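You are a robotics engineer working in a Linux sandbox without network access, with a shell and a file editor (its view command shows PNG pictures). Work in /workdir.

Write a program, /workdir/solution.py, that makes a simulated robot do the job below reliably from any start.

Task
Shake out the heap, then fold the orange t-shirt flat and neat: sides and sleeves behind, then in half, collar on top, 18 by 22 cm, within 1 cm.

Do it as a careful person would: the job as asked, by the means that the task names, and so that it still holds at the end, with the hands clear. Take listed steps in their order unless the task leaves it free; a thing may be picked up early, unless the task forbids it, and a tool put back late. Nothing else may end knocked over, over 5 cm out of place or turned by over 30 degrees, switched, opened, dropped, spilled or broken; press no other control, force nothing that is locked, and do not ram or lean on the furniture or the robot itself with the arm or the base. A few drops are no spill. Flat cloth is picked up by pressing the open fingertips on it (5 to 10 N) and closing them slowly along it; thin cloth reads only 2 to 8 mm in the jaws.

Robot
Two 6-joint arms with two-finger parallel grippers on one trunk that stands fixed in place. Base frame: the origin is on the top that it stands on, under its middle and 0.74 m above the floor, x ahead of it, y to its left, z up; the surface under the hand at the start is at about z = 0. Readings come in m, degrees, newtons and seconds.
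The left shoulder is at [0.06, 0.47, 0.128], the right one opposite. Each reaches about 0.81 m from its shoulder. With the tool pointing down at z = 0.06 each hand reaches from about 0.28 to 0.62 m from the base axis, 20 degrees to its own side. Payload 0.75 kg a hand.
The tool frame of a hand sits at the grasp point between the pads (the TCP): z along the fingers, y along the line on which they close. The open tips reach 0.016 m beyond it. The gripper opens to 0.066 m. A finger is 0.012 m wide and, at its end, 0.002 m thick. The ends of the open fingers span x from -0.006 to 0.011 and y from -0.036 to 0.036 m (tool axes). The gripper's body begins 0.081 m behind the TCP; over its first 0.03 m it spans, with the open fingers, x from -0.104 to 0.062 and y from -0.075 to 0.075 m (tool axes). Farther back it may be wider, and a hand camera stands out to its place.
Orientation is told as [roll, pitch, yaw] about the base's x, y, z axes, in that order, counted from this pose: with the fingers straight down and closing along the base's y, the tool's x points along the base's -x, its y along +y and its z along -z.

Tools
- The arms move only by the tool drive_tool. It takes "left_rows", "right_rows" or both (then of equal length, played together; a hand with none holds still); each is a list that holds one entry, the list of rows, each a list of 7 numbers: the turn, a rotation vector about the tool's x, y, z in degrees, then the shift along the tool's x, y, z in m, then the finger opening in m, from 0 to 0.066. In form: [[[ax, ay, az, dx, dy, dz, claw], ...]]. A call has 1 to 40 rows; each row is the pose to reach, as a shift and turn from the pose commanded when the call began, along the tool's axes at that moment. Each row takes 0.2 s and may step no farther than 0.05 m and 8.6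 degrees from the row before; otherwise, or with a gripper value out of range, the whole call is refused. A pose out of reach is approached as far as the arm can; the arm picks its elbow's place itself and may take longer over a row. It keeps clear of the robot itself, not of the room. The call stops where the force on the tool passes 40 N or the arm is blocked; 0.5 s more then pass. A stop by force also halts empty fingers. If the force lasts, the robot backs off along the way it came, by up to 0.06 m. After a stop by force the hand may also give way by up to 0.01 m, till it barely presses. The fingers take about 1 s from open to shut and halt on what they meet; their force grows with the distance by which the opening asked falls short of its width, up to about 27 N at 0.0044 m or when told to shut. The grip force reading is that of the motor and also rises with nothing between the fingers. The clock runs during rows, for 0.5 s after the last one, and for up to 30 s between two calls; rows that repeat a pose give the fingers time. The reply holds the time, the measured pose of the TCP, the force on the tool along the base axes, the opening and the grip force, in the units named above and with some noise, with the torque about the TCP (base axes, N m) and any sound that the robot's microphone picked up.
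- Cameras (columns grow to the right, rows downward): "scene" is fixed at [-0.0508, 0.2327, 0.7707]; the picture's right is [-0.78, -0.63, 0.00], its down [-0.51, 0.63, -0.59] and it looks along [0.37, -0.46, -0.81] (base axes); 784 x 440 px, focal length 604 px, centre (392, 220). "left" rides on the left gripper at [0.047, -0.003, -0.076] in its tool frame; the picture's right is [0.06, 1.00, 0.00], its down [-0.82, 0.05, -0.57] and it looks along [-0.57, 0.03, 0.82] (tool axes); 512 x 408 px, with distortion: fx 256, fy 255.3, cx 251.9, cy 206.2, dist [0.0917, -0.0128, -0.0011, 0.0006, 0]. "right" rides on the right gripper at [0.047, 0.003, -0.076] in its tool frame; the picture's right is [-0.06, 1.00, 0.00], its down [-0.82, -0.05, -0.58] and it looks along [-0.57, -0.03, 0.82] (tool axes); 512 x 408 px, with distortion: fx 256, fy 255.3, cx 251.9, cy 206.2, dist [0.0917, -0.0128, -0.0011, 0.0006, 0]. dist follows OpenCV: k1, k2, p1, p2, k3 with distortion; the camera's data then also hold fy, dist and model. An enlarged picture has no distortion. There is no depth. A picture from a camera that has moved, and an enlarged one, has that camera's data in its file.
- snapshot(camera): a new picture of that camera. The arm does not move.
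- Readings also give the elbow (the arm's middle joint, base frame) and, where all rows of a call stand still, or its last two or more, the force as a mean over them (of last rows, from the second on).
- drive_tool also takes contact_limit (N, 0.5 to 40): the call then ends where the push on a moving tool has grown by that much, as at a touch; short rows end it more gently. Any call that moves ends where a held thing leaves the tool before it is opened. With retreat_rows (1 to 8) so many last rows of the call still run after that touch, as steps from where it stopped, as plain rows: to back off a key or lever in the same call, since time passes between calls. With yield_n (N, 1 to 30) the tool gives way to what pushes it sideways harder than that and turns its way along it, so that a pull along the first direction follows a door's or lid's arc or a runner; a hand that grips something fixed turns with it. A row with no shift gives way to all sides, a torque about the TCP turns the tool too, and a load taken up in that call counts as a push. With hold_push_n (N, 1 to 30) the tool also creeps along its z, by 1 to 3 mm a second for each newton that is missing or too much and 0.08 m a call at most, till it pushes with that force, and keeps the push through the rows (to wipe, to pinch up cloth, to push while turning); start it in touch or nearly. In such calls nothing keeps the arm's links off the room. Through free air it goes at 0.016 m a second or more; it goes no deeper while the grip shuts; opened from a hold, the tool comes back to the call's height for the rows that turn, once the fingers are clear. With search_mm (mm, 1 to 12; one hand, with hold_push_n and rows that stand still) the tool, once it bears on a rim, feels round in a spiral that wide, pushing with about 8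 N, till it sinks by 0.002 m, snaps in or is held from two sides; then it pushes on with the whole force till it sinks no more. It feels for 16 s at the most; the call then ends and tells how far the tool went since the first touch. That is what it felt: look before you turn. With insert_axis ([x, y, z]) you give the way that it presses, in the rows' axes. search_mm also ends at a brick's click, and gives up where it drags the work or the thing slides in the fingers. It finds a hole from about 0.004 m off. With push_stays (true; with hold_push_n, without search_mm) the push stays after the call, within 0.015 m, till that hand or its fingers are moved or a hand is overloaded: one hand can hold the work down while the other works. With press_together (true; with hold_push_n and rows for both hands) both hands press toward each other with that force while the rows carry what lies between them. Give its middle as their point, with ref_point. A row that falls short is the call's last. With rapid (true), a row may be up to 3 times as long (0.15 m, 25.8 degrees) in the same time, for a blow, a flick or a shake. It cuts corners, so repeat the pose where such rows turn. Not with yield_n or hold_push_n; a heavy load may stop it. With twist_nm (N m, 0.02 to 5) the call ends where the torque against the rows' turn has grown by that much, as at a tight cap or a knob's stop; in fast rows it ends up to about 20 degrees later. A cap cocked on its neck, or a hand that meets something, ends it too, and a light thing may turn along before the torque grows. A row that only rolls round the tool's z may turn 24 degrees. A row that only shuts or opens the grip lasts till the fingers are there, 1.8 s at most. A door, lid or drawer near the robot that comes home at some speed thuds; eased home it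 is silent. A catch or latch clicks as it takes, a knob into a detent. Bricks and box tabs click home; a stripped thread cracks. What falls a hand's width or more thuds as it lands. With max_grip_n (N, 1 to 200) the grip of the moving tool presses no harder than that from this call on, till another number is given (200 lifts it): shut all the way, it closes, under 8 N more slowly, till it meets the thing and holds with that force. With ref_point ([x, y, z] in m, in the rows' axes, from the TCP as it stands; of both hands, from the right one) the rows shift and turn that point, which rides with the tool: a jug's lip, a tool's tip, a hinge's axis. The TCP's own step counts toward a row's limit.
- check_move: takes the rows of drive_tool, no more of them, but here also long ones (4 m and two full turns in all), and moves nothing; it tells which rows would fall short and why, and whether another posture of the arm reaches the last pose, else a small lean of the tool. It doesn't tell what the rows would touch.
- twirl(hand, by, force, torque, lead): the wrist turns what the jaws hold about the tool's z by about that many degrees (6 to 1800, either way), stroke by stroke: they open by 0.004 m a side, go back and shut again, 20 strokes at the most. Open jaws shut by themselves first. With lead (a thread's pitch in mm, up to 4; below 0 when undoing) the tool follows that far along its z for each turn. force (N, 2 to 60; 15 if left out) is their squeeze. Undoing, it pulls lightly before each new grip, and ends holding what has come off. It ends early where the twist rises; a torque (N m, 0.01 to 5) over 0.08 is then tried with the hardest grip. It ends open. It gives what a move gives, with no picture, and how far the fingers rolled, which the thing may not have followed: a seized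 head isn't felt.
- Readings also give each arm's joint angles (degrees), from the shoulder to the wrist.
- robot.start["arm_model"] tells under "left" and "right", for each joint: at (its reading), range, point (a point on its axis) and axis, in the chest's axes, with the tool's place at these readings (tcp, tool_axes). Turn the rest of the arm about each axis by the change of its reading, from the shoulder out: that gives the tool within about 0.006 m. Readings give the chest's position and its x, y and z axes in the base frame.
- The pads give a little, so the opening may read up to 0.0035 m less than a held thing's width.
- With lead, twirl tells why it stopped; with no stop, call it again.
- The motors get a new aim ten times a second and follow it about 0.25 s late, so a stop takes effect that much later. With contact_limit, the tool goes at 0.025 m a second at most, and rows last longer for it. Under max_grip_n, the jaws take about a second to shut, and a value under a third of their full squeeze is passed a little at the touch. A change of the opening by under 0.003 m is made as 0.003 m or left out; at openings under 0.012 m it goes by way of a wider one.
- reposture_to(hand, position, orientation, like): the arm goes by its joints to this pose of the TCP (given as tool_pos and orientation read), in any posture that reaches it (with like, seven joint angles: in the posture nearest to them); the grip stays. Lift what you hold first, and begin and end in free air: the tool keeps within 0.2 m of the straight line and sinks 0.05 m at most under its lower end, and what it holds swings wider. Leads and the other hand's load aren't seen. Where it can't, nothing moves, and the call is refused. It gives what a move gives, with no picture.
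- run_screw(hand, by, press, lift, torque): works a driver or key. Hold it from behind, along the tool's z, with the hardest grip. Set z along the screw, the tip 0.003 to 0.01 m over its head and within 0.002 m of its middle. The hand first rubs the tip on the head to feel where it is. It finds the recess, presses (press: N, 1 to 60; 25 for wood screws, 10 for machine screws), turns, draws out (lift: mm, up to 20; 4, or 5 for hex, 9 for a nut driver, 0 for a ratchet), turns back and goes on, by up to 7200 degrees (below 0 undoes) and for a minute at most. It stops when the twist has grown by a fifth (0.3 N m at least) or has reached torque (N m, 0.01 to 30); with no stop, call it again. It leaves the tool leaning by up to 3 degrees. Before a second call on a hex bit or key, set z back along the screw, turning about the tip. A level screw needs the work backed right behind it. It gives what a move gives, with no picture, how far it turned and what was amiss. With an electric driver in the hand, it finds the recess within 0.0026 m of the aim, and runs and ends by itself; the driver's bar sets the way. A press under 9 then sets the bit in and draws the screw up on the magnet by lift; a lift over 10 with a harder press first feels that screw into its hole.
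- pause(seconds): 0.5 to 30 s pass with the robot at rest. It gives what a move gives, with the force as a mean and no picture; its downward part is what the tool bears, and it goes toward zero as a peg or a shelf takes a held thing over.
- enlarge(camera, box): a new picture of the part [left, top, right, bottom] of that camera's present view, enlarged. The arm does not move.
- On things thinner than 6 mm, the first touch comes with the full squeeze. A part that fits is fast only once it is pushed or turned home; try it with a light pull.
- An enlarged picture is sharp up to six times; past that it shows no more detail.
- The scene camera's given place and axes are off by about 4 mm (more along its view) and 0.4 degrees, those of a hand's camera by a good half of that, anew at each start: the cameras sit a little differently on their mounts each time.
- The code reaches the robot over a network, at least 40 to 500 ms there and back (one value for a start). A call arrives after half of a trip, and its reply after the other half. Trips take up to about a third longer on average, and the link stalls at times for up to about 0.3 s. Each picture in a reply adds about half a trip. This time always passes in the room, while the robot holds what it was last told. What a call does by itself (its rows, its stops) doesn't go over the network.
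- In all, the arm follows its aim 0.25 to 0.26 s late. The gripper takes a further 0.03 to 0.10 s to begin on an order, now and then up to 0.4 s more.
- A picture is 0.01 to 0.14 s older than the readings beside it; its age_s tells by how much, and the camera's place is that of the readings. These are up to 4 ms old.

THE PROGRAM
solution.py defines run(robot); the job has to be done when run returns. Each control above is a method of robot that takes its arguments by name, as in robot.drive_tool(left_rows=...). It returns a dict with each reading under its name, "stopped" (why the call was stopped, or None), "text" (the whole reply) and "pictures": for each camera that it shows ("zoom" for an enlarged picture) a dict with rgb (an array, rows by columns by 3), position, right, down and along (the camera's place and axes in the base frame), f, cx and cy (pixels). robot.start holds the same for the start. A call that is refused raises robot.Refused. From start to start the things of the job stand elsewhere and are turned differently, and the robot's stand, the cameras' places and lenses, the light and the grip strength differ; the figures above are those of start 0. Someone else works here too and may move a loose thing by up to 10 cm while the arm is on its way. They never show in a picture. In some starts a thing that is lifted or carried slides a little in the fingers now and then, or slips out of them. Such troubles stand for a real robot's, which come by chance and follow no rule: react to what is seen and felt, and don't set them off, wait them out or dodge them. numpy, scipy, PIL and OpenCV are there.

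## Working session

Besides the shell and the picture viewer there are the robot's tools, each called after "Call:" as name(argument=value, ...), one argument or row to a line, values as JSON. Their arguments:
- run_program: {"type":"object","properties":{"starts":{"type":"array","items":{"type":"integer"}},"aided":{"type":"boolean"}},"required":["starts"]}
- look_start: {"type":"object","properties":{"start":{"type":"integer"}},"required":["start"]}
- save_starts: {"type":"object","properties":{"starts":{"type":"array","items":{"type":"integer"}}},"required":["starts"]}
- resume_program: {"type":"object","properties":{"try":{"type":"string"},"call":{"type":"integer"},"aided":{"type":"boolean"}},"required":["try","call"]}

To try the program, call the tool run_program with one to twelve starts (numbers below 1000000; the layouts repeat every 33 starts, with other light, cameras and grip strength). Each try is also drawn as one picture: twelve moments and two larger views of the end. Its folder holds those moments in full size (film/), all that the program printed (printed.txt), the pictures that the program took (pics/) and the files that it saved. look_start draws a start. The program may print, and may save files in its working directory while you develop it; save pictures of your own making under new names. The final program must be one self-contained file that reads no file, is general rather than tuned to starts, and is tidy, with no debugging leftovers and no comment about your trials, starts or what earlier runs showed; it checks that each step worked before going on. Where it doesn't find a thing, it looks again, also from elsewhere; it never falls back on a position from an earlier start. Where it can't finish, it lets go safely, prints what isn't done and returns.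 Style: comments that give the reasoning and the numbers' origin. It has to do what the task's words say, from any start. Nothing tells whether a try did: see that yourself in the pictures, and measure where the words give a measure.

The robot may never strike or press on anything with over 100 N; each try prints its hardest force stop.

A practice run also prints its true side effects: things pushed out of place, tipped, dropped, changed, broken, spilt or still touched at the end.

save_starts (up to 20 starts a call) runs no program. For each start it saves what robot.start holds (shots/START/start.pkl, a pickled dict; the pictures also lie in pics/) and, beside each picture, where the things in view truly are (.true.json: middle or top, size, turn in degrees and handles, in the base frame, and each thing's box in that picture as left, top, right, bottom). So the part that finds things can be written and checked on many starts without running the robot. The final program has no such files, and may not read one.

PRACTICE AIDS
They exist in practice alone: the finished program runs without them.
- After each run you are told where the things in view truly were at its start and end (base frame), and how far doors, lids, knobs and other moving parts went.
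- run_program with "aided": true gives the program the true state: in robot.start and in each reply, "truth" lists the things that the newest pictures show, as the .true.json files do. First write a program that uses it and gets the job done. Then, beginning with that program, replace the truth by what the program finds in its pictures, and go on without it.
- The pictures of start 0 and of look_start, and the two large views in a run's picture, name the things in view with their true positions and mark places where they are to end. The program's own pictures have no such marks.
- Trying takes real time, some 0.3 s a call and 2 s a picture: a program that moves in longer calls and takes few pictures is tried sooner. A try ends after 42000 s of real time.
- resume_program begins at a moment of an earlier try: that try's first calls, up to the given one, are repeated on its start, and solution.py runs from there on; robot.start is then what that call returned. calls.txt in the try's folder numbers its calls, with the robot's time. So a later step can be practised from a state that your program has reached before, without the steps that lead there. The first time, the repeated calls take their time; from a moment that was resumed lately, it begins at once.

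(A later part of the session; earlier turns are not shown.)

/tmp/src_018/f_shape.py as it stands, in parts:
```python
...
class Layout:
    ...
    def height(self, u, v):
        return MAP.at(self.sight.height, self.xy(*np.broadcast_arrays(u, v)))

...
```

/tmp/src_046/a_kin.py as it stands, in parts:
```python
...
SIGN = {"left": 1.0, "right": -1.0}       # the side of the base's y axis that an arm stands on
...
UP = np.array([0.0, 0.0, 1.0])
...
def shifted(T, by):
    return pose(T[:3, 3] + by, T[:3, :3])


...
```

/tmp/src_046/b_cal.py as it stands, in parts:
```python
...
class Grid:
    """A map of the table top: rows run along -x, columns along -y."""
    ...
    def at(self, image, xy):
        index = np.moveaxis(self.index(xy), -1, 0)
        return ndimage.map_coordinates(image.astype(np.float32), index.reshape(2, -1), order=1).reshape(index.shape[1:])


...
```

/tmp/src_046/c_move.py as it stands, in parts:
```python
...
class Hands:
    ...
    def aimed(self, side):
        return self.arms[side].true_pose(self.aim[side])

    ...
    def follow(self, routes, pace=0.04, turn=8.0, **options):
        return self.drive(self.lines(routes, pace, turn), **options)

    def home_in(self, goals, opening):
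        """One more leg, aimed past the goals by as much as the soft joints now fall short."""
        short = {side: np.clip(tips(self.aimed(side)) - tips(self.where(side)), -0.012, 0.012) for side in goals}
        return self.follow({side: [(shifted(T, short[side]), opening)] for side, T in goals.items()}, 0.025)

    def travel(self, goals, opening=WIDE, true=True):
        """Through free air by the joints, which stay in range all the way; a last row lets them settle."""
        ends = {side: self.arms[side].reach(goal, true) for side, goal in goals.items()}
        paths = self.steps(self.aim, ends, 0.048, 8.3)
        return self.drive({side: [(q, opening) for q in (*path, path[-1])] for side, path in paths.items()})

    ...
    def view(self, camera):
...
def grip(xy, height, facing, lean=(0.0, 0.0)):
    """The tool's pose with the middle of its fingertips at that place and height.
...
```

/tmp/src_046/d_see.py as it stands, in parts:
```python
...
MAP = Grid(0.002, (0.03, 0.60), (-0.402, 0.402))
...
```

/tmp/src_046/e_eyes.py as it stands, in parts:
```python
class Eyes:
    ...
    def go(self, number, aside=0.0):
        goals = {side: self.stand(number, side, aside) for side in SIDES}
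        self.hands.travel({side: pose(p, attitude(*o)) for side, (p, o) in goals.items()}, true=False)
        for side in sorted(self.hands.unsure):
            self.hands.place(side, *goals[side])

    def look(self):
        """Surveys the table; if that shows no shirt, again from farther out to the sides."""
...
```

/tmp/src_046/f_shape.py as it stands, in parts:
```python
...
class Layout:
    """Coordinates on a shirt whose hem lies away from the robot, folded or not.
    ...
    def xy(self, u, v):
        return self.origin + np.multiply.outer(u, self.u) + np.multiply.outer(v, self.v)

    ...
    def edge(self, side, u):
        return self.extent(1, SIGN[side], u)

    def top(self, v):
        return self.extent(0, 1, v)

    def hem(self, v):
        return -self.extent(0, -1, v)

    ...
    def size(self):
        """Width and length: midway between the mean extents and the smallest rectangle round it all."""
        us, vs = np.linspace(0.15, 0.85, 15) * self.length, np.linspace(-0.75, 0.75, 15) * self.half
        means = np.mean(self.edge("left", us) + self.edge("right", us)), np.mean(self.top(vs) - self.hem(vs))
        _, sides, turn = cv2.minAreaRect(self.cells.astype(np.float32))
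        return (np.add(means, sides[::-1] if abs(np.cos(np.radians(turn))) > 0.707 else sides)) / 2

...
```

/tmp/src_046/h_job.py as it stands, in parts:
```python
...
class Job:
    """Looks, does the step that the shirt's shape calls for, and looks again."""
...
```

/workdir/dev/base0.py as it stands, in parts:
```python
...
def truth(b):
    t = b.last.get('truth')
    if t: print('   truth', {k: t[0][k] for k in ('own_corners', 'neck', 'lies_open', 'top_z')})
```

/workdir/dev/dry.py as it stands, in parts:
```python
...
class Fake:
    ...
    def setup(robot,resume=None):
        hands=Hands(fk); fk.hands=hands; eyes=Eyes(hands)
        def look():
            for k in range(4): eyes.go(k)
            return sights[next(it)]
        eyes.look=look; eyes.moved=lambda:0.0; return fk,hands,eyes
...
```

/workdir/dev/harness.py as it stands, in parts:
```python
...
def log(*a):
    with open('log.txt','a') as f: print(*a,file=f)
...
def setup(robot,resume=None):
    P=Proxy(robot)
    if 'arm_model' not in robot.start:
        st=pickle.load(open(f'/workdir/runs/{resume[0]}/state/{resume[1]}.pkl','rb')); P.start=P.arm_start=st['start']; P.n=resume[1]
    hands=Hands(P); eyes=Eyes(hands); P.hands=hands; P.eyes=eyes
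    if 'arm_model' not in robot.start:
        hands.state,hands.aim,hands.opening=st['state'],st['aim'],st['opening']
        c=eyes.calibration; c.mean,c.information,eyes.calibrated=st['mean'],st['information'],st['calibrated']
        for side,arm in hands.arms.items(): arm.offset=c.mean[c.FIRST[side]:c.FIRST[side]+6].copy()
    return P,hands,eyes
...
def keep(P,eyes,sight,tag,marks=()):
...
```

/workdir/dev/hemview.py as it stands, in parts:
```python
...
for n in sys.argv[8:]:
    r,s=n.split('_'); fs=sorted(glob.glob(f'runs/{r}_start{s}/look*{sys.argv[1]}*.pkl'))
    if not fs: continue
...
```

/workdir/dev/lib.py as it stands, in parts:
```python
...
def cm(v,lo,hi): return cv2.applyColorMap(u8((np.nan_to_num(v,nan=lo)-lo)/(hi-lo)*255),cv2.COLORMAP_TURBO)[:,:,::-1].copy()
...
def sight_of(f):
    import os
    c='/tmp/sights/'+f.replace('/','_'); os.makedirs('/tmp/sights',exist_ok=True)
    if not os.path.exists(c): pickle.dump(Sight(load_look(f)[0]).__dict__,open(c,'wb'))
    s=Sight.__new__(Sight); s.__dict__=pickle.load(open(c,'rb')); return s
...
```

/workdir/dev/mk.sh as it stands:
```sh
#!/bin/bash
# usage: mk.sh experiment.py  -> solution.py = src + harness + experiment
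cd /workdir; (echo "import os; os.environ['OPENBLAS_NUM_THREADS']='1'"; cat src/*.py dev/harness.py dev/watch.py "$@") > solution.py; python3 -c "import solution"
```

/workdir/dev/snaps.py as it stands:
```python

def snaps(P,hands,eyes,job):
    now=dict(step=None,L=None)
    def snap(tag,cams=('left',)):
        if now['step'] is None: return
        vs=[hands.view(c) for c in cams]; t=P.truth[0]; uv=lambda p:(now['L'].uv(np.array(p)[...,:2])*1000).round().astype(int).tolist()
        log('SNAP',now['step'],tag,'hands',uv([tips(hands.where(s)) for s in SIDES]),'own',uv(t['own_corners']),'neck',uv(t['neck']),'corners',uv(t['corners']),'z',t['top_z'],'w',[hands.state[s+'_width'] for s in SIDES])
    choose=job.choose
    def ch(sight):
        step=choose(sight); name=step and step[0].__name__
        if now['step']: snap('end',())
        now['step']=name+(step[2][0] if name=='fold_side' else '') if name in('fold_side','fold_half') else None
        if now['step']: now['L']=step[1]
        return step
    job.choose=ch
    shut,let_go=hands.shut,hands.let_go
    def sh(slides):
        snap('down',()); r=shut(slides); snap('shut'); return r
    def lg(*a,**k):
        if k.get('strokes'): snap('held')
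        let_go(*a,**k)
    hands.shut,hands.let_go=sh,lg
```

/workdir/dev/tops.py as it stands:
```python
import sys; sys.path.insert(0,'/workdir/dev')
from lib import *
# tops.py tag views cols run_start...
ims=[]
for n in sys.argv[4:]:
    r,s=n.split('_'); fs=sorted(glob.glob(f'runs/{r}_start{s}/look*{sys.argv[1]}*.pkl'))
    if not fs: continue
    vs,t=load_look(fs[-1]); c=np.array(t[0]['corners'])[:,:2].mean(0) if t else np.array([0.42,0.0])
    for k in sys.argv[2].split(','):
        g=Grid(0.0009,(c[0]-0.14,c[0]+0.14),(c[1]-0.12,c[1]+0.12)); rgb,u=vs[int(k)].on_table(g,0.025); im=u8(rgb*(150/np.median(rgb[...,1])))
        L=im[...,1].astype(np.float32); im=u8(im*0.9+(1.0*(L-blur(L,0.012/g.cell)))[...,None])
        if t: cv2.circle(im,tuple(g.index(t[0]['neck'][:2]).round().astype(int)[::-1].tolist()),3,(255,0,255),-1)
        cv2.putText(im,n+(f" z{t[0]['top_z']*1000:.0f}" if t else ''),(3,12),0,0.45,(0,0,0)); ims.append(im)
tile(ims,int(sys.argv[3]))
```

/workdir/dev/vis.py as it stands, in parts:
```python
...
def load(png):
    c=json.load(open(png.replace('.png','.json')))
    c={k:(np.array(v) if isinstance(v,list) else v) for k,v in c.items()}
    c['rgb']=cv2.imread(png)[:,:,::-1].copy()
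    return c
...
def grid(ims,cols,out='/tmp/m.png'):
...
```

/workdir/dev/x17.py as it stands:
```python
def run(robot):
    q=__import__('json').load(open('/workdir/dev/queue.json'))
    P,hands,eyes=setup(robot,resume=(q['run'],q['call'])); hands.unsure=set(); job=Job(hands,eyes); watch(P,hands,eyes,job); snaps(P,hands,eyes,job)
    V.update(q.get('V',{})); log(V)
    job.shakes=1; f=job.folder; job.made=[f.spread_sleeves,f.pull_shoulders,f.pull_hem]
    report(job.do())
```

```bash
cd /workdir; grep -v "^   look\|truth" runs/047_start84/log.txt | cut -c1-230 | sed -n '1,200p' | grep -v "^#13[3-9]\|^#14[0-5]" | tail -62
```

```text
#5 drive_tool rows=11 {} t=216.5 real=5/13 stopped=None
    l tips [194.416 143.185 374.379] off [-2.5  8.7  9.1] F [-2.3, 5.8, -6.7] w 0.066 0.0 lag [ 0.   1.7  0.   0.7 -0.6  0.4]
    r tips [ 193.834 -142.54   372.374] off [-3.  -8.   7.1] F [-3.3, -7.4, -8.7] w 0.066 0.0 lag [-0.3  2.  -0.9  1.1  0.3  0.1]
#8 drive_tool rows=5 {} t=219.0 real=3/18 stopped=None
    l tips [324.55  130.152 305.698] off [-2.8  4.3 10.9] F [-7.2, 6.7, -6.4] w 0.066 0.0 lag [ 0.1  1.4  0.2  0.  -0.4  0.1]
    r tips [ 322.504 -129.925  306.297] off [-4.8 -4.1 11.5] F [-8.2, -6.9, -8.0] w 0.066 0.0 lag [-0.2  1.7 -0.4  0.1 -0.  -0. ]
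#11 drive_tool rows=16 {} t=223.8 real=5/26 stopped=None
    l tips [417.344 170.631 267.904] off [-2.7  0.6 13.9] F [-8.6, 6.8, -5.3] w 0.066 0.1 lag [-0.1  0.7  1.6 -0.1 -1.  -0. ]
    r tips [ 414.882 -170.945  266.005] off [-5.1 -0.9 12. ] F [-10.7, -8.6, -8.1] w 0.066 0.0 lag [-0.3  1.7 -0.5 -0.   0.1 -0.3]
STEP stretch half 0.145 len 0.442 crooked 0.010 at [ 0.527 -0.01 ] turn 1.4 over 0.071 0.09 size [0.395 0.434] white 0 rect [0.441 0.453]
EDGES [138 141 148 147 144 144 141 193 217 172] [135 144 145 148 149 152 203 228 223 172] top [429 436 427 426 433] hem [ 8  3  0 -3 -6]
#14 drive_tool rows=7 {} t=231.3 real=8/41 stopped=None
    l tips [201.669 300.167 349.054] off [1.  3.5 6.6] F [4.0, -3.3, 4.8] w 0.066 0.1 lag [0.4 1.1 0.6 0.4 0.3 0.8]
    r tips [ 203.622 -300.91   343.598] off [-2.  -5.4  7. ] F [4.8, 4.1, 5.6] w 0.066 0.0 lag [-0.1  2.  -0.1  0.6  0.6  0.1]
#15 drive_tool rows=12 {} t=234.4 real=5/46 stopped=None
    l tips [501.507 121.711  96.473] off [ 0.8  0.1 16.5] F [-7.1, 6.0, 0.0] w 0.0351 0.0 lag [ 0.1  1.3  0.8 -0.3 -1.   1.1]
#16 drive_tool rows=12 {} t=237.7 real=4/50 stopped=None
    r tips [ 511.468 -139.859   95.131] off [-0.8 -0.  15.1] F [-9.5, -7.8, -1.6] w 0.0356 0.1 lag [ 0.   1.8 -0.3 -0.3 -0.1  0.6]
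#17 drive_tool rows=3 {} t=239.0 real=2/52 stopped=None
    l tips [505.62  118.648  49.647] off [ 4.9 -3.  21.7] F [1.2, -0.6, 3.1] w 0.0351 0.0 lag [ 0.2  1.4  1.3 -0.4 -0.9  1.2]
    r tips [ 516.012 -136.323   47.987] off [ 3.7  3.5 20. ] F [1.3, 1.1, 2.8] w 0.0356 0.0 lag [ 0.   1.5  0.9 -0.3 -0.5  0.4]
#18 drive_tool rows=2 {} t=240.2 real=4/55 stopped=None
    l tips [502.775 121.174   9.591] off [ 6.9 -3.4 21.6] F [0.3, -0.1, 3.5] w 0.0351 0.1 lag [ 0.3  1.5  1.2 -0.5 -0.8  1.5]
    r tips [ 513.743 -138.206    7.43 ] off [ 5.1  5.2 19.4] F [1.3, 1.2, 3.6] w 0.0356 0.0 lag [ 0.   1.6  0.7 -0.3  0.   0.1]
MOVED False 
#20 drive_tool rows=7 {'max_grip_n': 25} t=242.8 real=24/82 stopped=None
    l tips [504.746 113.741   8.8  ] off [ 9.2  1.1 20.8] F [-6.3, 7.9, 3.7] w 0.0026 32.9 lag [ 0.7  1.6  0.8 -0.2 -0.7  1.1]
    r tips [ 514.526 -132.658    3.004] off [ 5.6 -1.3 15. ] F [-9.8, -8.3, 1.4] w 0.0021 33.1 lag [ 0.5  1.4  0.2 -0.4 -0.2  0.5]
PINCH True [0.0026, 0.0021]
#21 drive_tool rows=3 {} t=244.2 real=15/97 stopped=None
    l tips [504.257 112.752  30.263] off [3.8 3.1 0.3] F [0.7, -1.6, -5.3] w 0.0026 32.8 lag [ 0.5 -0.4  0.9 -0.1 -0.7  0.5]
    r tips [ 513.999 -131.259   28.037] off [ 1.4 -3.4 -2. ] F [0.0, -0.5, -5.8] w 0.0021 33.0 lag [ 0.3 -0.2 -0.   0.1 -0.1 -0.4]
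#22 drive_tool rows=2 {} t=245.4 real=13/110 stopped=None
    l tips [506.277 119.956  32.662] off [ 3.7 -3.7  5.7] F [7.5, -9.3, -2.4] w 0.0026 33.1 lag [-0.  -0.4  1.8 -0.2 -1.1  0.6]
    r tips [ 516.237 -130.026   29.77 ] off [-1.1  3.8  2.8] F [5.4, 5.1, -2.1] w 0.0021 33.2 lag [-0.3  0.   0.6 -0.  -0.3 -0.3]
#23 drive_tool rows=2 {} t=246.6 real=10/120 stopped=None
    l tips [505.603 130.43   23.591] off [ 0.9 -7.3  5.9] F [8.5, -9.4, -2.6] w 0.0026 32.9 lag [-0.4 -0.3  1.5 -0.4 -0.8  0.6]
    r tips [ 522.595 -130.949   31.094] off [ 0.5  8.8 13.4] F [4.8, 6.6, 0.7] w 0.0021 33.2 lag [-0.6  0.7  1.3 -0.3 -0.6  0. ]
#24 drive_tool rows=1 {} t=247.5 real=8/128 stopped=None
    l tips [504.607 136.577  16.341] off [  0.3 -11.7   7.2] F [6.8, -10.2, -2.9] w 0.0026 32.5 lag [-0.7 -0.3  2.  -0.8 -0.9  0.7]
    r tips [ 520.163 -135.45    16.327] off [-2.6 14.5 13.3] F [5.5, 7.2, 0.4] w 0.0021 33.7 lag [-1.1  0.7  1.2 -0.8 -0.4  0.2]
#25 drive_tool rows=1 {} t=248.9 real=11/139 stopped=None
    l tips [509.439 147.617  14.917] off [ 5.1 -0.6  5.8] F [7.6, -7.4, -1.7] w 0.0296 0.1 lag [ 0.4 -0.1  1.3 -0.5 -0.7  1.2]
    r tips [ 524.767 -143.935   14.107] off [ 2.   6.  11.1] F [6.0, 4.7, 0.4] w 0.0302 0.0 lag [-0.3  0.7  0.6 -0.1  0.1  0.1]
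#26 drive_tool rows=3 {} t=250.3 real=3/143 stopped=None
    l tips [507.083 151.415 100.16 ] off [2.8 3.2 1.1] F [0.1, -0.4, -4.2] w 0.0296 0.0 lag [ 0.4 -0.2  0.5  0.1 -0.6  0.1]
    r tips [ 519.432 -148.092   95.38 ] off [-3.3  1.8  2.4] F [-1.4, -1.3, -4.5] w 0.0302 0.1 lag [-0.3  0.4 -0.2 -0.3 -0.2 -0.2]
CARRY True 
#27 drive_tool rows=12 {} t=253.6 real=4/147 stopped=None
    l tips [202.893 300.98  349.565] off [2.3 4.4 7.1] F [2.7, -3.7, 4.6] w 0.0658 0.1 lag [0.7 1.1 0.7 0.5 0.3 0.1]
    r tips [ 203.919 -302.35   341.319] off [-1.7 -6.8  4.7] F [4.6, 4.1, 6.4] w 0.066 0.0 lag [ 0.1  2.4 -1.   0.7  1.1 -0.4]
#31 drive_tool rows=11 {} t=257.7 real=4/155 stopped=None
    l tips [193.846 138.051 377.019] off [-0.3  8.9  8.7] F [-2.5, 5.6, -6.4] w 0.0658 0.1 lag [ 0.3  1.4  0.2  0.6 -0.8  0.8]
    r tips [ 193.695 -135.292  366.348] off [-3.3 -9.3  6.6] F [-4.0, -6.4, -8.9] w 0.066 0.1 lag [-0.3  2.5 -1.6  1.1  0.5  0.5]
#34 drive_tool rows=5 {} t=260.2 real=2/159 stopped=None
    l tips [322.466 122.343 309.421] off [-2.5  3.8 12.3] F [-7.0, 7.1, -6.9] w 0.0658 0.1 lag [ 0.   1.2  0.6  0.1 -0.5 -0.2]
    r tips [ 319.85  -120.774  299.099] off [-6.9 -4.7 11. ] F [-8.7, -7.3, -7.6] w 0.066 0.0 lag [-0.3  2.5 -1.7  0.2  0.7 -0. ]
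#37 drive_tool rows=16 {} t=264.9 real=7/169 stopped=None
    l tips [416.251 162.59  271.56 ] off [-2.4  1.3 14.8] F [-9.9, 8.3, -7.1] w 0.0658 0.1 lag [ 0.1  0.4  2.2 -0.3 -1.5  0.2]
    r tips [ 414.721 -160.157  263.337] off [-5.8 -1.4 13.4] F [-11.0, -8.4, -7.7] w 0.066 0.0 lag [-0.2  1.9 -0.6 -0.2  0.1 -0.2]
STEP fold_sider half 0.137 len 0.431 crooked 0.004 at [0.522 0.026] turn -6.1 over 0.087 0.093 size [0.393 0.427] white 0 rect [0.437 0.455]
EDGES [129 134 138 141 141 143 188 218 202 150] [135 135 137 140 144 148 196 223 215 157] top [423 419 417 425 418] hem [ 0  1  1  3 -1]
```

```bash
cd /workdir; head -5 runs/047_start84/log.txt | cut -c1-200; grep "look0" runs/047_start84/log.txt | cut -c1-200; grep "look145" runs/046_start84/log.txt | cut -c1-200; head -3 runs/044_start52/log.txt | cut -c1-200; cat dev/x14.py | head -12
```

```text
{'give': 0.004, 'hem': 0.011, 'cuff': 0.019, 'half': 0.024}
#1 drive_tool rows=12 {} t=212.4 real=4/4 stopped=None
    l tips [198.73  306.047 346.45 ] off [-0.7  4.5  7.4] F [2.5, -3.8, 4.1] w 0.066 0.0 lag [ 0.2  1.3  0.6  0.5 -0.  -0.1]
    r tips [ 197.988 -307.518  343.346] off [-1.4 -5.9  4.3] F [3.8, 4.0, 6.2] w 0.066 0.1 lag [-0.2  2.1 -0.8  0.9  0.9 -0.5]
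#5 drive_tool rows=11 {} t=216.5 real=5/13 stopped=None
   look013_stretch area 0.1370 matches 1793 offsets [ 1.3  0.3 -1.  -0.9 -0.5 -2. ] [ 2.3  0.4  0.2 -3.1 -1.8  1.6]
   look039_fold_sider area 0.1315 matches 1395 offsets [ 1.3 -0.  -0.7 -0.9 -0.5 -1.9] [ 2.4  0.2  0.3 -3.  -1.8  1.7]
   look145_fold_sidel area 0.1437 matches 3464 offsets [ 0.1 -0.6  0.6 -1.4 -0.3 -3.2] [ 1.4 -0.3  0.6 -3.3 -1.3  0.7]
#1 drive_tool rows=7 {} t=64.8 real=3/3 stopped=None
    l tips [202.864 303.932 338.279] off [ 3.4  2.4 -0.8] F [3.8, -3.5, 4.3] w 0.0659 0.1 lag [ 0.7  0.3 -0.4  0.4  0.6  1.1]
    r tips [ 202.295 -303.055  335.771] off [ 2.9 -1.5 -3.3] F [4.8, 3.4, 5.6] w 0.0659 0.0 lag [ 0.5  0.6 -1.2  0.3  1.3  0.8]
import json
def pop():
    q=json.load(open('/workdir/dev/queue.json')); i=next(i for i,e in enumerate(q) if e['start']==START); e=q.pop(i); json.dump(q,open('/workdir/dev/queue.json','w')); return e
def run(robot):
    global FIRM; FIRM=0.001; e=pop(); P,hands,eyes=setup(robot,resume=(e['run'],e['call'])); hands.unsure=set(); F=Folder(hands,eyes); eyes.moved=lambda:False
    S=Sight.__new__(Sight); import glob
    S.__dict__=pickle.load(open(sorted(glob.glob(f"/tmp/sights/runs_{e['run']}_look*open_collar.pkl"))[0],'rb')); shirt=Layout(S)
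    goals,paths,slides={},{},{}; w,tilt,v=e.get('w',0.046),e.get('tilt',7),e.get('v',0.105)
    for side in SIDES:
        k,inward=SIGN[side],-SIGN[side]*shirt.v; u=shirt.seam(side,v)+e.get('far',-0.001)+w/2
        a,b=shirt.xy(u,k*v),shirt.xy(0.395-0.55*(v-0.105)-max(e.get('slide',0),0)*0.5,k*(v+0.005)); slides[side]=e.get('slide',0)*shirt.u
        goals[side]=grip(a,e.get('z',0.0025)+w/2*np.radians(tilt),inward,20*inward-tilt*shirt.u)
```

```bash
cd /workdir; sed -i "s/if 'arm_model' not in robot.start:/if resume:/" dev/harness.py; grep -n "if resume" dev/harness.py; bash dev/mk.sh dev/snaps.py dev/x17.py; grep -h "^STEP" runs/046_start82/log.txt | cut -c1-120
```

```text
34:    if resume:
37:    if resume:
STEP shake_out half 0.073 len 0.234 crooked 0.033 at [ 0.317 -0.036] turn 51.5 over 0.009 0.005 size [0.15  0.223] white
STEP open_collar half 0.156 len 0.298 crooked 0.005 at [ 0.541 -0.022] turn 1.4 over 0.079 0.083 size [0.401 0.295] whit
STEP stretch half 0.151 len 0.306 crooked 0.086 at [ 0.406 -0.054] turn 1.7 over 0.118 0.045 size [0.346 0.324] white 0 
STEP stretch half 0.142 len 0.342 crooked 0.063 at [0.5   0.001] turn 1.3 over 0.105 0.089 size [0.391 0.347] white 0 re
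STEP stretch half 0.147 len 0.368 crooked 0.010 at [ 0.535 -0.017] turn 12.8 over 0.069 0.11 size [0.408 0.364] white 0 
STEP spread_sleeves half 0.151 len 0.401 crooked 0.012 at [ 0.573 -0.008] turn 3.2 over 0.091 0.076 size [0.406 0.401] w
STEP stretch half 0.146 len 0.401 crooked 0.007 at [0.549 0.003] turn -0.3 over 0.098 0.087 size [0.416 0.397] white 0 r
STEP pull_shoulders half 0.148 len 0.422 crooked 0.006 at [0.509 0.022] turn -3.2 over 0.086 0.088 size [0.411 0.415] wh
STEP pull_hem half 0.150 len 0.410 crooked 0.006 at [0.472 0.016] turn -1.8 over 0.084 0.086 size [0.411 0.406] white 0 
STEP fold_sidel half 0.151 len 0.432 crooked 0.004 at [0.53  0.002] turn 0.6 over 0.078 0.084 size [0.407 0.427] white 0
STEP fold_sider half 0.122 len 0.433 crooked 0.003 at [ 0.533 -0.023] turn 0.4 over 0.002 0.085 size [0.3  0.43] white 0
STEP fold_half half 0.091 len 0.428 crooked 0.005 at [ 0.532 -0.003] turn 2.3 over 0.002 0.018 size [0.188 0.424] white 
STEP end half 0.093 len 0.226 crooked 0.004 at [0.534 0.001] turn 0.0 over 0.004 0.004 size [0.19  0.224] white 1306 rec
```

Call:
resume_program(
  try="046_start84",
  call=132,
  aided=true,
)

```text
start 84: the program ran to its end; ended at 361 s after 100 calls; force stops 0; side effects: none; picture: runs/048_start84/film.png
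truly, at the start (base frame, m): orange t-shirt middle [0.234, 0.025, 0.032], its own corners (two of the hem, then the upper outer ends) [[0.155, 0.035, 0.001], [0.228, 0.029, 0.001], [0.264, -0.082, 0.001], [0.194, 0.11, 0.001]], the middle of its top edge [0.312, -0.014, 0.005], 20% lying open
truly, at the end (base frame, m): orange t-shirt middle [0.401, -0.004, 0.014], its own corners (two of the hem, then the upper outer ends) [[0.518, 0.027, 0.011], [0.525, -0.035, 0.017], [0.365, 0.039, 0.016], [0.402, -0.014, 0.009]], the middle of its top edge [0.475, -0.018, 0.013], 28% lying open
The shirt is folded to 18.4 by 22.3 cm.
```

```bash
cd /workdir; grep -h "^SNAP\|^EDGES\|^STEP" runs/048_start84/log.txt | cut -c1-260; echo; grep -h "^EDGES" runs/046_start84/log.txt | tail -4
```

```text
STEP fold_sidel half 0.158 len 0.438 crooked 0.009 at [ 0.529 -0.006] turn 1.8 over 0.066 0.092 size [0.416 0.429] white 0 rect [0.438 0.474]
EDGES [148 157 162 158 153 150 147 204 224 173] [149 158 160 155 158 161 216 246 235 168] top [419 434 425 422 429] hem [ 6  3  0 -3 -6]
SNAP fold_sidel down hands [[25, 144], [350, 207]] own [[17, 144], [5, -151], [321, -241], [349, 225]] neck [426, -25] corners [[350, -230], [5, -151], [16, 148], [360, 219]] z 0.02 w [0.0348, 0.0356]
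SNAP fold_sidel shut hands [[21, 128], [339, 199]] own [[18, 125], [8, -149], [320, -239], [331, 209]] neck [425, -19] corners [[350, -226], [8, -149], [11, 126], [336, 219]] z 0.022 w [0.0023, 0.0026]
SNAP fold_sidel held hands [[29, 57], [338, -1]] own [[26, 53], [8, -149], [320, -239], [325, -8]] neck [427, -22] corners [[350, -227], [8, -149], [16, 87], [427, 65]] z 0.048 w [0.0023, 0.0026]
STEP fold_sider half 0.124 len 0.437 crooked 0.005 at [ 0.525 -0.035] turn 0.4 over 0.004 0.09 size [0.309 0.429] white 0 rect [0.343 0.437]
EDGES [123 125 122 124 124 124 121 119 127 122] [116 124 125 123 125 129 182 208 202 137] top [438 421 421 433 411] hem [ 7  2  0 -2 -1]
SNAP fold_sidel end hands [[115, 175], [104, -162]] own [[23, 33], [8, -149], [320, -239], [329, -19]] neck [427, -22] corners [[350, -227], [8, -149], [16, 94], [427, 65]] z 0.038 w [0.066, 0.0658]
SNAP fold_sider down hands [[327, -228], [11, -144]] own [[18, 28], [8, -154], [323, -238], [326, -15]] neck [424, -16] corners [[352, -226], [8, -154], [10, 88], [421, 72]] z 0.038 w [0.0351, 0.0361]
SNAP fold_sider shut hands [[313, -220], [9, -131]] own [[14, 24], [7, -132], [308, -230], [324, -19]] neck [422, -20] corners [[315, -243], [0, -130], [7, 84], [419, 68]] z 0.038 w [0.0029, 0.0031]
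SNAP fold_sider held hands [[311, 23], [13, -55]] own [[14, 24], [12, -56], [299, 33], [322, -14]] neck [422, -19] corners [[437, -72], [-2, -84], [7, 83], [419, 68]] z 0.051 w [0.0026, 0.0031]
STEP fold_half half 0.089 len 0.436 crooked 0.004 at [ 0.527 -0.003] turn -0.4 over 0.007 0.003 size [0.183 0.435] white 0 rect [0.186 0.444]
EDGES [88 90 88 88 89 91 89 87 94 90] [87 89 89 89 88 92 90 90 89 85] top [419 437 421 421 432] hem [ 0  2  0 -4 -7]
SNAP fold_sider end hands [[106, 173], [104, -165]] own [[14, 24], [10, -37], [312, 44], [324, -17]] neck [422, -19] corners [[437, -72], [-1, -85], [7, 83], [419, 68]] z 0.049 w [0.066, 0.0655]
SNAP fold_half down hands [[403, 74], [416, -68]] own [[15, 27], [12, -34], [312, 49], [325, -12]] neck [424, -13] corners [[438, -65], [1, -82], [8, 86], [404, 92]] z 0.049 w [0.0419, 0.0421]
SNAP fold_half shut hands [[384, 73], [400, -70]] own [[15, 27], [12, -34], [313, 48], [327, -13]] neck [417, -12] corners [[410, -72], [1, -82], [8, 86], [390, 91]] z 0.049 w [0.0029, 0.0026]
SNAP fold_half held hands [[83, 74], [67, -73]] own [[8, 29], [2, -32], [160, 43], [125, -10]] neck [85, -16] corners [[213, -89], [-6, -89], [1, 90], [211, 89]] z 0.06 w [0.0029, 0.0026]
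STEP end half 0.091 len 0.224 crooked 0.005 at [ 0.533 -0.   ] turn -2.0 over 0.003 0.002 size [0.184 0.223] white 1383 rect [0.186 0.23 ]
EDGES [ 86  91  90  94  93 -61   0   0   0   0] [91 90 91 93 92 88  0  0  0  0] top [213 217 210 215 222] hem [ 0  2 -3  0 -7]
SNAP fold_half end hands [[106, 175], [108, -162]] own [[8, 30], [2, -32], [161, 43], [125, -10]] neck [52, -15] corners [[216, -89], [-6, -89], [1, 90], [211, 89]] z 0.041 w [0.066, 0.0658]

EDGES [149 156 161 158 153 149 146 203 224 169] [150 157 158 155 159 162 217 244 233 172] top [421 434 425 422 427] hem [ 8  3  0 -5 -4]
EDGES [123 124 126 125 126 123 122 122 125 126] [116 125 125 124 127 130 187 211 200 137] top [434 424 419 426 412] hem [ 5  3  0 -3 -1]
EDGES [84 85 83 84 85 83 80 80 85 83] [83 86 84 83 85 86 86 89 90 90] top [413 428 423 415 422] hem [ 2  1 -1 -6 -9]
EDGES [82 85 87 87 87 85  0  0  0  0] [83 86 86 86 86 82  0  0  0  0] top [225 225 217 217 223] hem [ -2   2   0  -4 -10]
```

```bash
cd /workdir; cat > dev/hview.py <<'EOF'
import sys; sys.path.insert(0,'/workdir/dev')
from lib import *
# hview.py tag cols run_start...
ims=[]
for n in sys.argv[3:]:
    r,s=n.split('_')
    for f in sorted(glob.glob(f'runs/{r}_start{s}/look*{sys.argv[1]}*.pkl')):
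        S=sight_of(f); t=pickle.load(open(f,'rb'))['truth']; c=MAP.xy[S.mask].mean(0); hx=0.14 if S.area<0.05 else 0.24
        g=Grid(0.001,(c[0]-hx,c[0]+hx),(c[1]-0.12,c[1]+0.12)); h=MAP.at(S.height,g.xy); im=cm(h,0,0.055)
        cv2.putText(im,n+(f" z{t[0]['top_z']*1000:.0f}" if t else '')+f' {np.percentile(S.height[S.mask],[50,90,99])*1000//1}',(3,12),0,0.4,(255,255,255)); ims.append(im)
tile(ims,int(sys.argv[2]))
EOF
rm -f /tmp/m.png; python3 dev/hview.py end 7 046_82 046_83 046_84 046_85 046_86 046_87 046_88 046_89 046_90 046_91 046_92 046_93 048_84; cp /tmp/m.png /tmp/m1.png; python3 dev/hview.py fold_half 7 046_82 046_83 046_84 046_85 046_86 046_87 046_88 046_89 046_90 046_91 046_92 046_93 048_84; python3 -c "
import cv2,numpy as np
a,b=cv2.imread('/tmp/m1.png'),cv2.imread('/tmp/m.png'); w=min(a.shape[1],b.shape[1]); cv2.imwrite('/tmp/m.png',cv2.resize(np.vstack([a[:,:w],b[:,:w]]),None,fx=0.8,fy=0.8,interpolation=cv2.INTER_AREA))"
```

```text
(no output)
```

View /tmp/m.png

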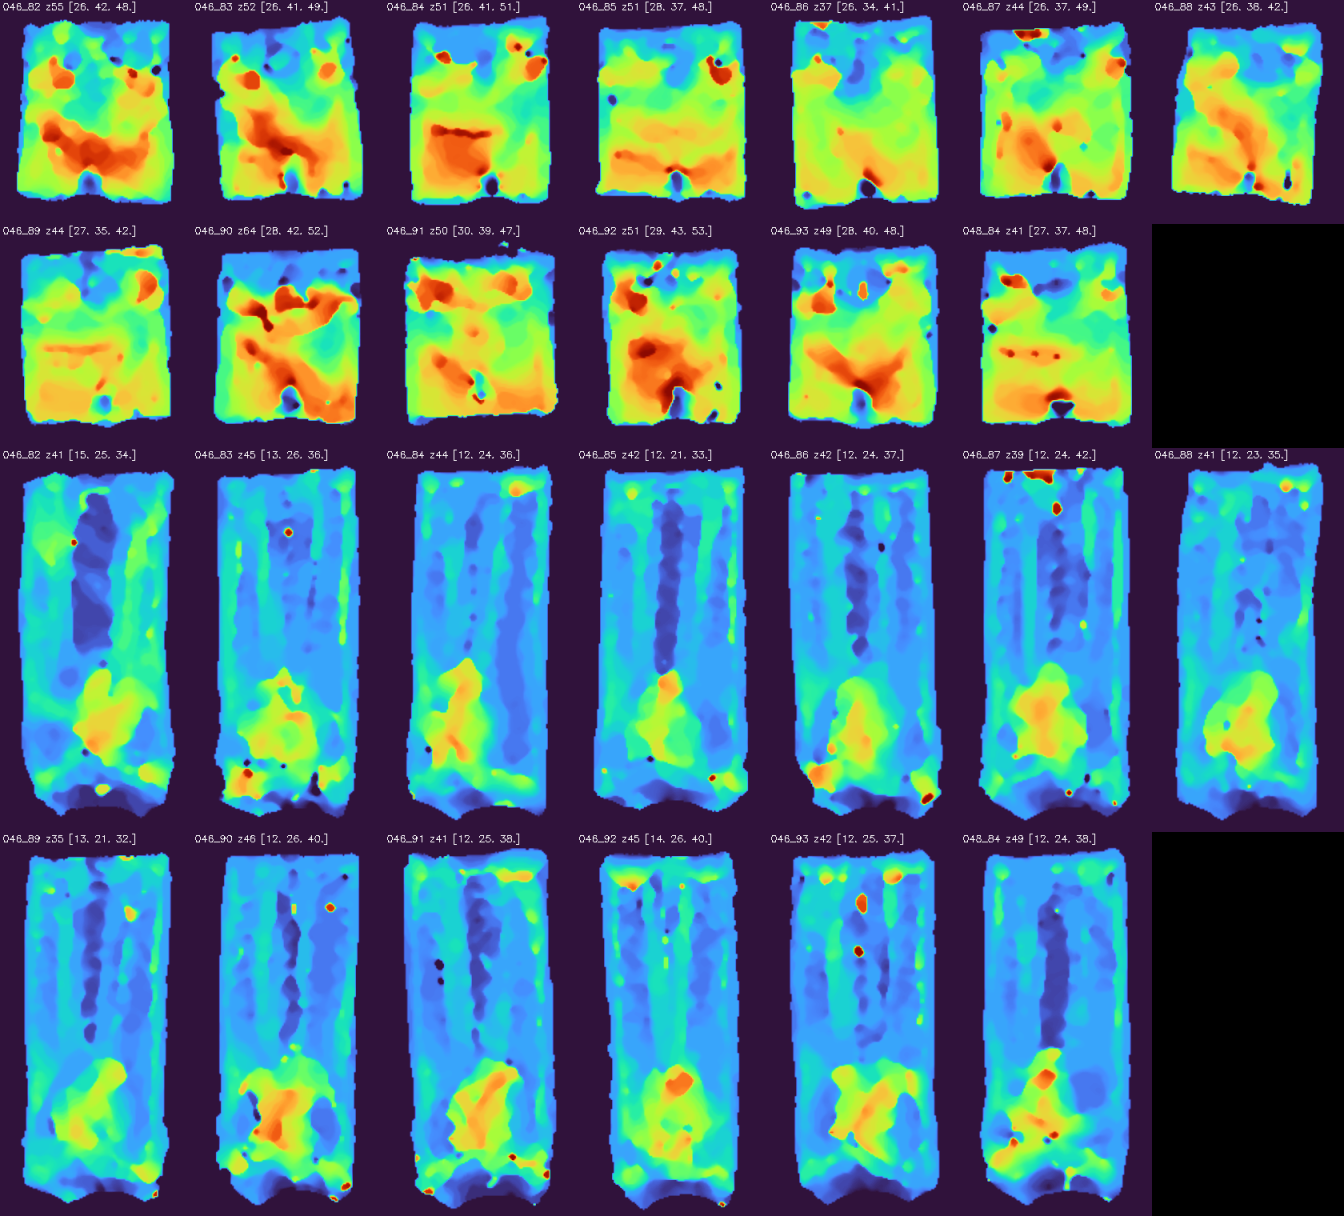

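```bash
cd /workdir; cat > dev/x18.py <<'EOF'
def run(robot):
    P,hands,eyes=setup(robot,resume=('046_start90',234)); hands.unsure=set(); job=Job(hands,eyes)
    def state(tag,look=False):
        if look:
            s=eyes.look(); keep(P,eyes,s,'pat'+tag); L=Layout(s); log('LOOK',tag,L.size(),np.percentile(s.height[s.mask],[50,90,99]),P.truth[0]['top_z']); return L
        hands.view('scene'); t=P.truth[0]; log('STATE',tag,t['top_z'],t['neck'],t['centre'],t['corners'])
    L=state('0',True)
    def at(side,u,v,z,lean=20): 
        inward=-SIGN[side]*L.v; return grip(L.xy(u,v),z,inward,lean*inward)
    # collar: one stroke toward the hem, with the jaws closing along v
    w=0.06; T=lambda u,z:grip(L.xy(u,0.0),z,-L.u,-15*L.u)
    eyes.go(1); hands.travel({'left':T(0.125,0.12)},w); hands.follow({'left':[(T(0.125,0.06),w)]}); hands.home_in({'left':T(0.115,0.042)},w)
    hands.follow({'left':[(shifted(hands.aimed('left'),np.r_[-0.07*L.u,-0.016]),w)]},0.015); hands.follow({'left':[(shifted(hands.aimed('left'),0.07*UP),w)]}); state('collar')
    L=state('1',True); eyes.go(1)
    for z in (0.018,):
      for u in (0.11,0.14,0.17,0.195):
        for v,w in ((0.0,0.024),(0.0,0.066)):
            T=lambda z:grip(L.xy(u,v),z,-L.u,-10*L.u)
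            hands.travel({'left':T(0.08)},w); hands.follow({'left':[(T(0.06),w)]}); hands.home_in({'left':T(z)},w); hands.follow({'left':[(T(0.08),w)]}); state(f'pat {u} {w} {z}')
    state('2',True)
EOF
bash dev/mk.sh dev/x18.py; ls runs/046_start90/state | sort -n | tail -8 | tr '\n' ' '; sed -n '228,237p' runs/046_start90/calls.txt
```

```text
230.pkl 231.pkl 232.pkl 235.pkl 239.pkl 242.pkl 245.pkl 248.pkl 228 311.6 s snapshot
229 311.7 s snapshot
230 312.8 s drive_tool
231 314.0 s drive_tool
232 315.2 s drive_tool
233 315.3 s snapshot
234 315.4 s snapshot
235 318.2 s drive_tool
236 318.3 s snapshot
237 318.4 s snapshot
```

```bash
cd /workdir; sed -i "s/'046_start90',234/'046_start90',232/" dev/x18.py; bash dev/mk.sh dev/x18.py
```

```text
(no output)
```

Call:
resume_program(
  try="046_start90",
  call=232,
  aided=true,
)

```text
start 90: the program ran to its end; ended at 408 s after 87 calls; force stops 0; side effects: none; picture: runs/049_start90/film.png
truly, at the start (base frame, m): orange t-shirt middle [0.303, 0.001, 0.032], its own corners (two of the hem, then the upper outer ends) [[0.232, -0.035, 0.001], [0.295, 0.001, 0.001], [0.388, -0.07, 0.001], [0.222, 0.049, 0.001]], the middle of its top edge [0.389, 0.013, 0.005], 20% lying open
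truly, at the end (base frame, m): orange t-shirt middle [0.398, 0.001, 0.013], its own corners (two of the hem, then the upper outer ends) [[0.516, 0.025, 0.01], [0.521, -0.022, 0.013], [0.353, 0.024, 0.011], [0.399, -0.019, 0.018]], the middle of its top edge [0.48, -0.02, 0.014], 27% lying open
```

```bash
cd /workdir; grep -h "^STATE\|^LOOK" runs/049_start90/log.txt | cut -c1-220; grep -B7 "^STATE pat 0.14" runs/049_start90/log.txt | grep tips | cut -c1-110; rm -f /tmp/m.png; python3 dev/hview.py pat 3 049_90; cp /tmp/m.png /tmp/m1.png; for k in 0 1 2; do python3 dev/tops.py pat$k 5 1 049_90; cp /tmp/m.png /tmp/t$k.png; done; python3 -c "
import sys; sys.path.insert(0,'dev')
import cv2,vis
vis.grid([cv2.imread('/tmp/m1.png')[:,i*240:i*240+240,::-1] for i in range(3)]+[cv2.imread(f'/tmp/t{k}.png')[:,:,::-1] for k in range(3)],3)"
```

```text
LOOK 0 [0.178 0.215] [0.028 0.043 0.052] 0.064
STATE collar 0.044 [0.48, -0.02, 0.014] [0.399, 0.001, 0.015] [[0.309, -0.079, 0.015], [0.525, -0.086, 0.012], [0.52, 0.089, 0.012], [0.314, 0.091, 0.019]]
LOOK 1 [0.178 0.22 ] [0.024 0.039 0.044] 0.044
STATE pat 0.11 0.024 0.018 0.044 [0.48, -0.02, 0.014] [0.399, 0.001, 0.015] [[0.309, -0.079, 0.014], [0.525, -0.086, 0.012], [0.52, 0.089, 0.012], [0.314, 0.092, 0.019]]
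STATE pat 0.11 0.066 0.018 0.044 [0.48, -0.02, 0.014] [0.399, 0.001, 0.015] [[0.309, -0.079, 0.014], [0.525, -0.086, 0.012], [0.52, 0.089, 0.012], [0.314, 0.092, 0.019]]
STATE pat 0.14 0.024 0.018 0.044 [0.48, -0.02, 0.014] [0.399, 0.001, 0.014] [[0.309, -0.079, 0.015], [0.525, -0.086, 0.012], [0.52, 0.089, 0.012], [0.314, 0.092, 0.019]]
STATE pat 0.14 0.066 0.018 0.044 [0.48, -0.02, 0.014] [0.399, 0.001, 0.014] [[0.309, -0.079, 0.015], [0.525, -0.086, 0.012], [0.52, 0.089, 0.012], [0.313, 0.092, 0.019]]
STATE pat 0.17 0.024 0.018 0.044 [0.48, -0.02, 0.014] [0.398, 0.001, 0.013] [[0.309, -0.079, 0.015], [0.525, -0.086, 0.012], [0.52, 0.089, 0.012], [0.313, 0.092, 0.018]]
STATE pat 0.17 0.066 0.018 0.044 [0.48, -0.02, 0.014] [0.398, 0.001, 0.013] [[0.309, -0.079, 0.015], [0.525, -0.086, 0.012], [0.52, 0.089, 0.012], [0.313, 0.092, 0.018]]
STATE pat 0.195 0.024 0.018 0.044 [0.48, -0.02, 0.014] [0.398, 0.001, 0.013] [[0.309, -0.079, 0.015], [0.525, -0.086, 0.012], [0.52, 0.089, 0.012], [0.313, 0.092, 0.018]]
STATE pat 0.195 0.066 0.018 0.043 [0.48, -0.02, 0.014] [0.398, 0.001, 0.013] [[0.308, -0.079, 0.014], [0.525, -0.086, 0.012], [0.52, 0.089, 0.012], [0.313, 0.091, 0.018]]
LOOK 2 [0.177 0.224] [0.024 0.032 0.04 ] 0.043
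    l tips [383.729   5.234  59.263] off [ -4.6   1.8 -20.7] F [9.0, -15.5, 0.6] w 0.0356 0.1 lag [-0.2 -1.6 -
    l tips [386.001   2.433  53.042] off [-2.3 -1.  -7. ] F [1.4, -4.4, 2.9] w 0.0239 0.1 lag [-0.2 -1.2  0.8 
    l tips [388.219   1.935  19.737] off [-2.3 -2.4 -5.2] F [0.8, -2.7, 3.8] w 0.0239 0.1 lag [-0.2 -1.1  1.1 
    l tips [384.883   9.056  52.094] off [ -3.4   5.7 -27.9] F [-0.4, 1.0, -4.0] w 0.0239 0.1 lag [ 0.  -2.  -
    l tips [385.228   8.418  56.599] off [ -3.1   5.  -23.4] F [-1.8, 4.3, -3.8] w 0.0655 0.0 lag [ 0.  -2.  -
    l tips [387.604   4.139  49.311] off [ -0.7   0.8 -10.7] F [5.0, -7.2, 2.3] w 0.0655 0.1 lag [ 0.  -1.6  0
    l tips [387.697   3.777  22.102] off [-1.3  1.1 -6.6] F [1.0, -2.9, 3.8] w 0.0655 0.0 lag [-0.  -0.8  0.2 
    l tips [385.924   7.728  52.504] off [ -2.4   4.3 -27.5] F [-1.3, 1.3, -4.7] w 0.0655 0.0 lag [ 0.  -2.4 -
```

View /tmp/m.png

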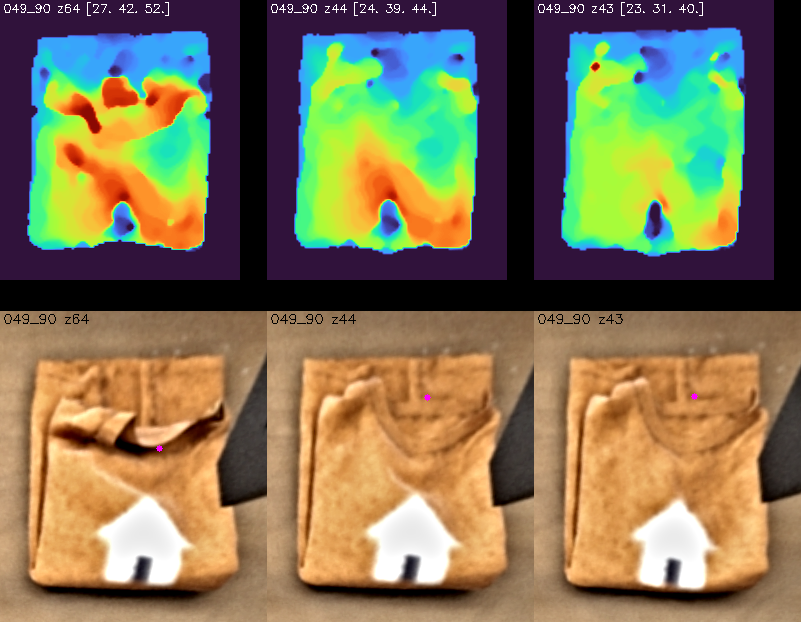

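```bash
cd /workdir; cat > dev/sizes.py <<'EOF'
import sys; sys.path.insert(0,'/workdir/dev')
from lib import *
np.set_printoptions(precision=1)
R=[]
print('c2c W L | rect of true corners W L | mine W L | mask rect | mask mean | z')
for f in sorted(sum([glob.glob(f'runs/{r}_start*/look*_end.pkl')+glob.glob(f'runs/{r}_start*/look*_pat?.pkl') for r in sys.argv[1:]],[])):
    t=pickle.load(open(f,'rb'))['truth']
    if not t: continue
    S=sight_of(f); L=Layout(S); c=np.array(t[0]['corners'])[:,:2]; d=np.linalg.norm(c-np.roll(c,1,0),axis=1); c2c=sorted([(d[0]+d[2])/2,(d[1]+d[3])/2])
    us,vs=np.linspace(0.15,0.85,15)*L.length,np.linspace(-0.75,0.75,15)*L.half
    row=np.r_[c2c,sorted(cv2.minAreaRect(c.astype(np.float32))[1]),L.size(),sorted(cv2.minAreaRect(L.cells.astype(np.float32))[1]),np.mean(L.edge('left',us)+L.edge('right',us)),np.mean(L.top(vs)-L.hem(vs)),t[0]['top_z']]*1000
    R.append(row); print(f[5:16].replace('start',''),*['%4.0f %4.0f'%tuple(row[i:i+2]) for i in range(0,10,2)],int(row[-1]),sep=' | ')
R=np.array(R); print(R.mean(0),R.std(0),sep='\n')
for k in (4,6,8): print(k,'minus c2c',(R[:,k:k+2]-R[:,:2]).mean(0),(R[:,k:k+2]-R[:,:2]).std(0),'minus rect',(R[:,k:k+2]-R[:,2:4]).mean(0),(R[:,k:k+2]-R[:,2:4]).std(0))
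EOF
python3 dev/sizes.py 045 046 048 049
```

```text
c2c W L | rect of true corners W L | mine W L | mask rect | mask mean | z
045_52 |  174  213 |  175  220 |  176  223 |  178  228 |  174  218 | 46
045_56 |  184  215 |  185  218 |  187  220 |  189  224 |  185  216 | 43
045_72 |  180  202 |  184  204 |  185  211 |  189  218 |  181  203 | 45
045_73 |  169  213 |  174  221 |  174  222 |  176  228 |  172  217 | 48
045_76 |  184  222 |  188  228 |  185  228 |  188  235 |  183  221 | 42
045_77 |  166  215 |  166  219 |  172  219 |  174  225 |  170  213 | 49
045_79 |  165  220 |  166  226 |  174  225 |  175  230 |  173  219 | 48
045_81 |  173  215 |  178  218 |  184  222 |  185  227 |  182  217 | 41
046_82 |  188  214 |  193  218 |  190  224 |  194  228 |  186  220 | 55
046_83 |  172  214 |  176  221 |  177  221 |  179  229 |  175  213 | 52
046_84 |  169  219 |  172  222 |  173  229 |  174  235 |  172  223 | 51
046_85 |  183  211 |  188  219 |  183  218 |  186  224 |  181  213 | 51
046_86 |  176  229 |  178  230 |  179  230 |  180  235 |  177  226 | 37
046_87 |  181  214 |  183  220 |  187  215 |  188  220 |  187  210 | 44
046_88 |  171  208 |  175  213 |  177  219 |  179  227 |  174  212 | 43
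046_89 |  179  209 |  180  212 |  185  218 |  187  223 |  183  213 | 44
046_90 |  170  213 |  171  216 |  178  215 |  180  218 |  176  211 | 64
046_91 |  183  194 |  183  203 |  186  213 |  188  225 |  185  200 | 50
046_92 |  163  207 |  167  209 |  169  216 |  172  219 |  167  214 | 51
046_93 |  176  214 |  176  219 |  183  224 |  184  230 |  182  219 | 49
048_84 |  179  216 |  179  222 |  184  223 |  186  230 |  182  216 | 41
049_90 |  170  213 |  171  216 |  178  215 |  180  218 |  176  211 | 64
049_90 |  173  211 |  175  216 |  178  220 |  179  224 |  176  215 | 44
049_90 |  173  212 |  175  217 |  177  224 |  179  228 |  176  219 | 43
[175.  212.9 177.5 217.9 180.1 220.6 182.1 226.2 178.1 215.   47.7]
[6.6 6.4 6.9 6.2 5.5 4.9 5.7 5.  5.4 5.6 6.5]
4 minus c2c [5.1 7.6] [2.5 3.9] minus rect [2.6 2.7] [3.2 3.6]
6 minus c2c [ 7.1 13.2] [2.4 5.3] minus rect [4.6 8.3] [2.9 4.6]
8 minus c2c [3.1 2. ] [2.8 3.2] minus rect [ 0.6 -2.9] [3.7 3.7]
```

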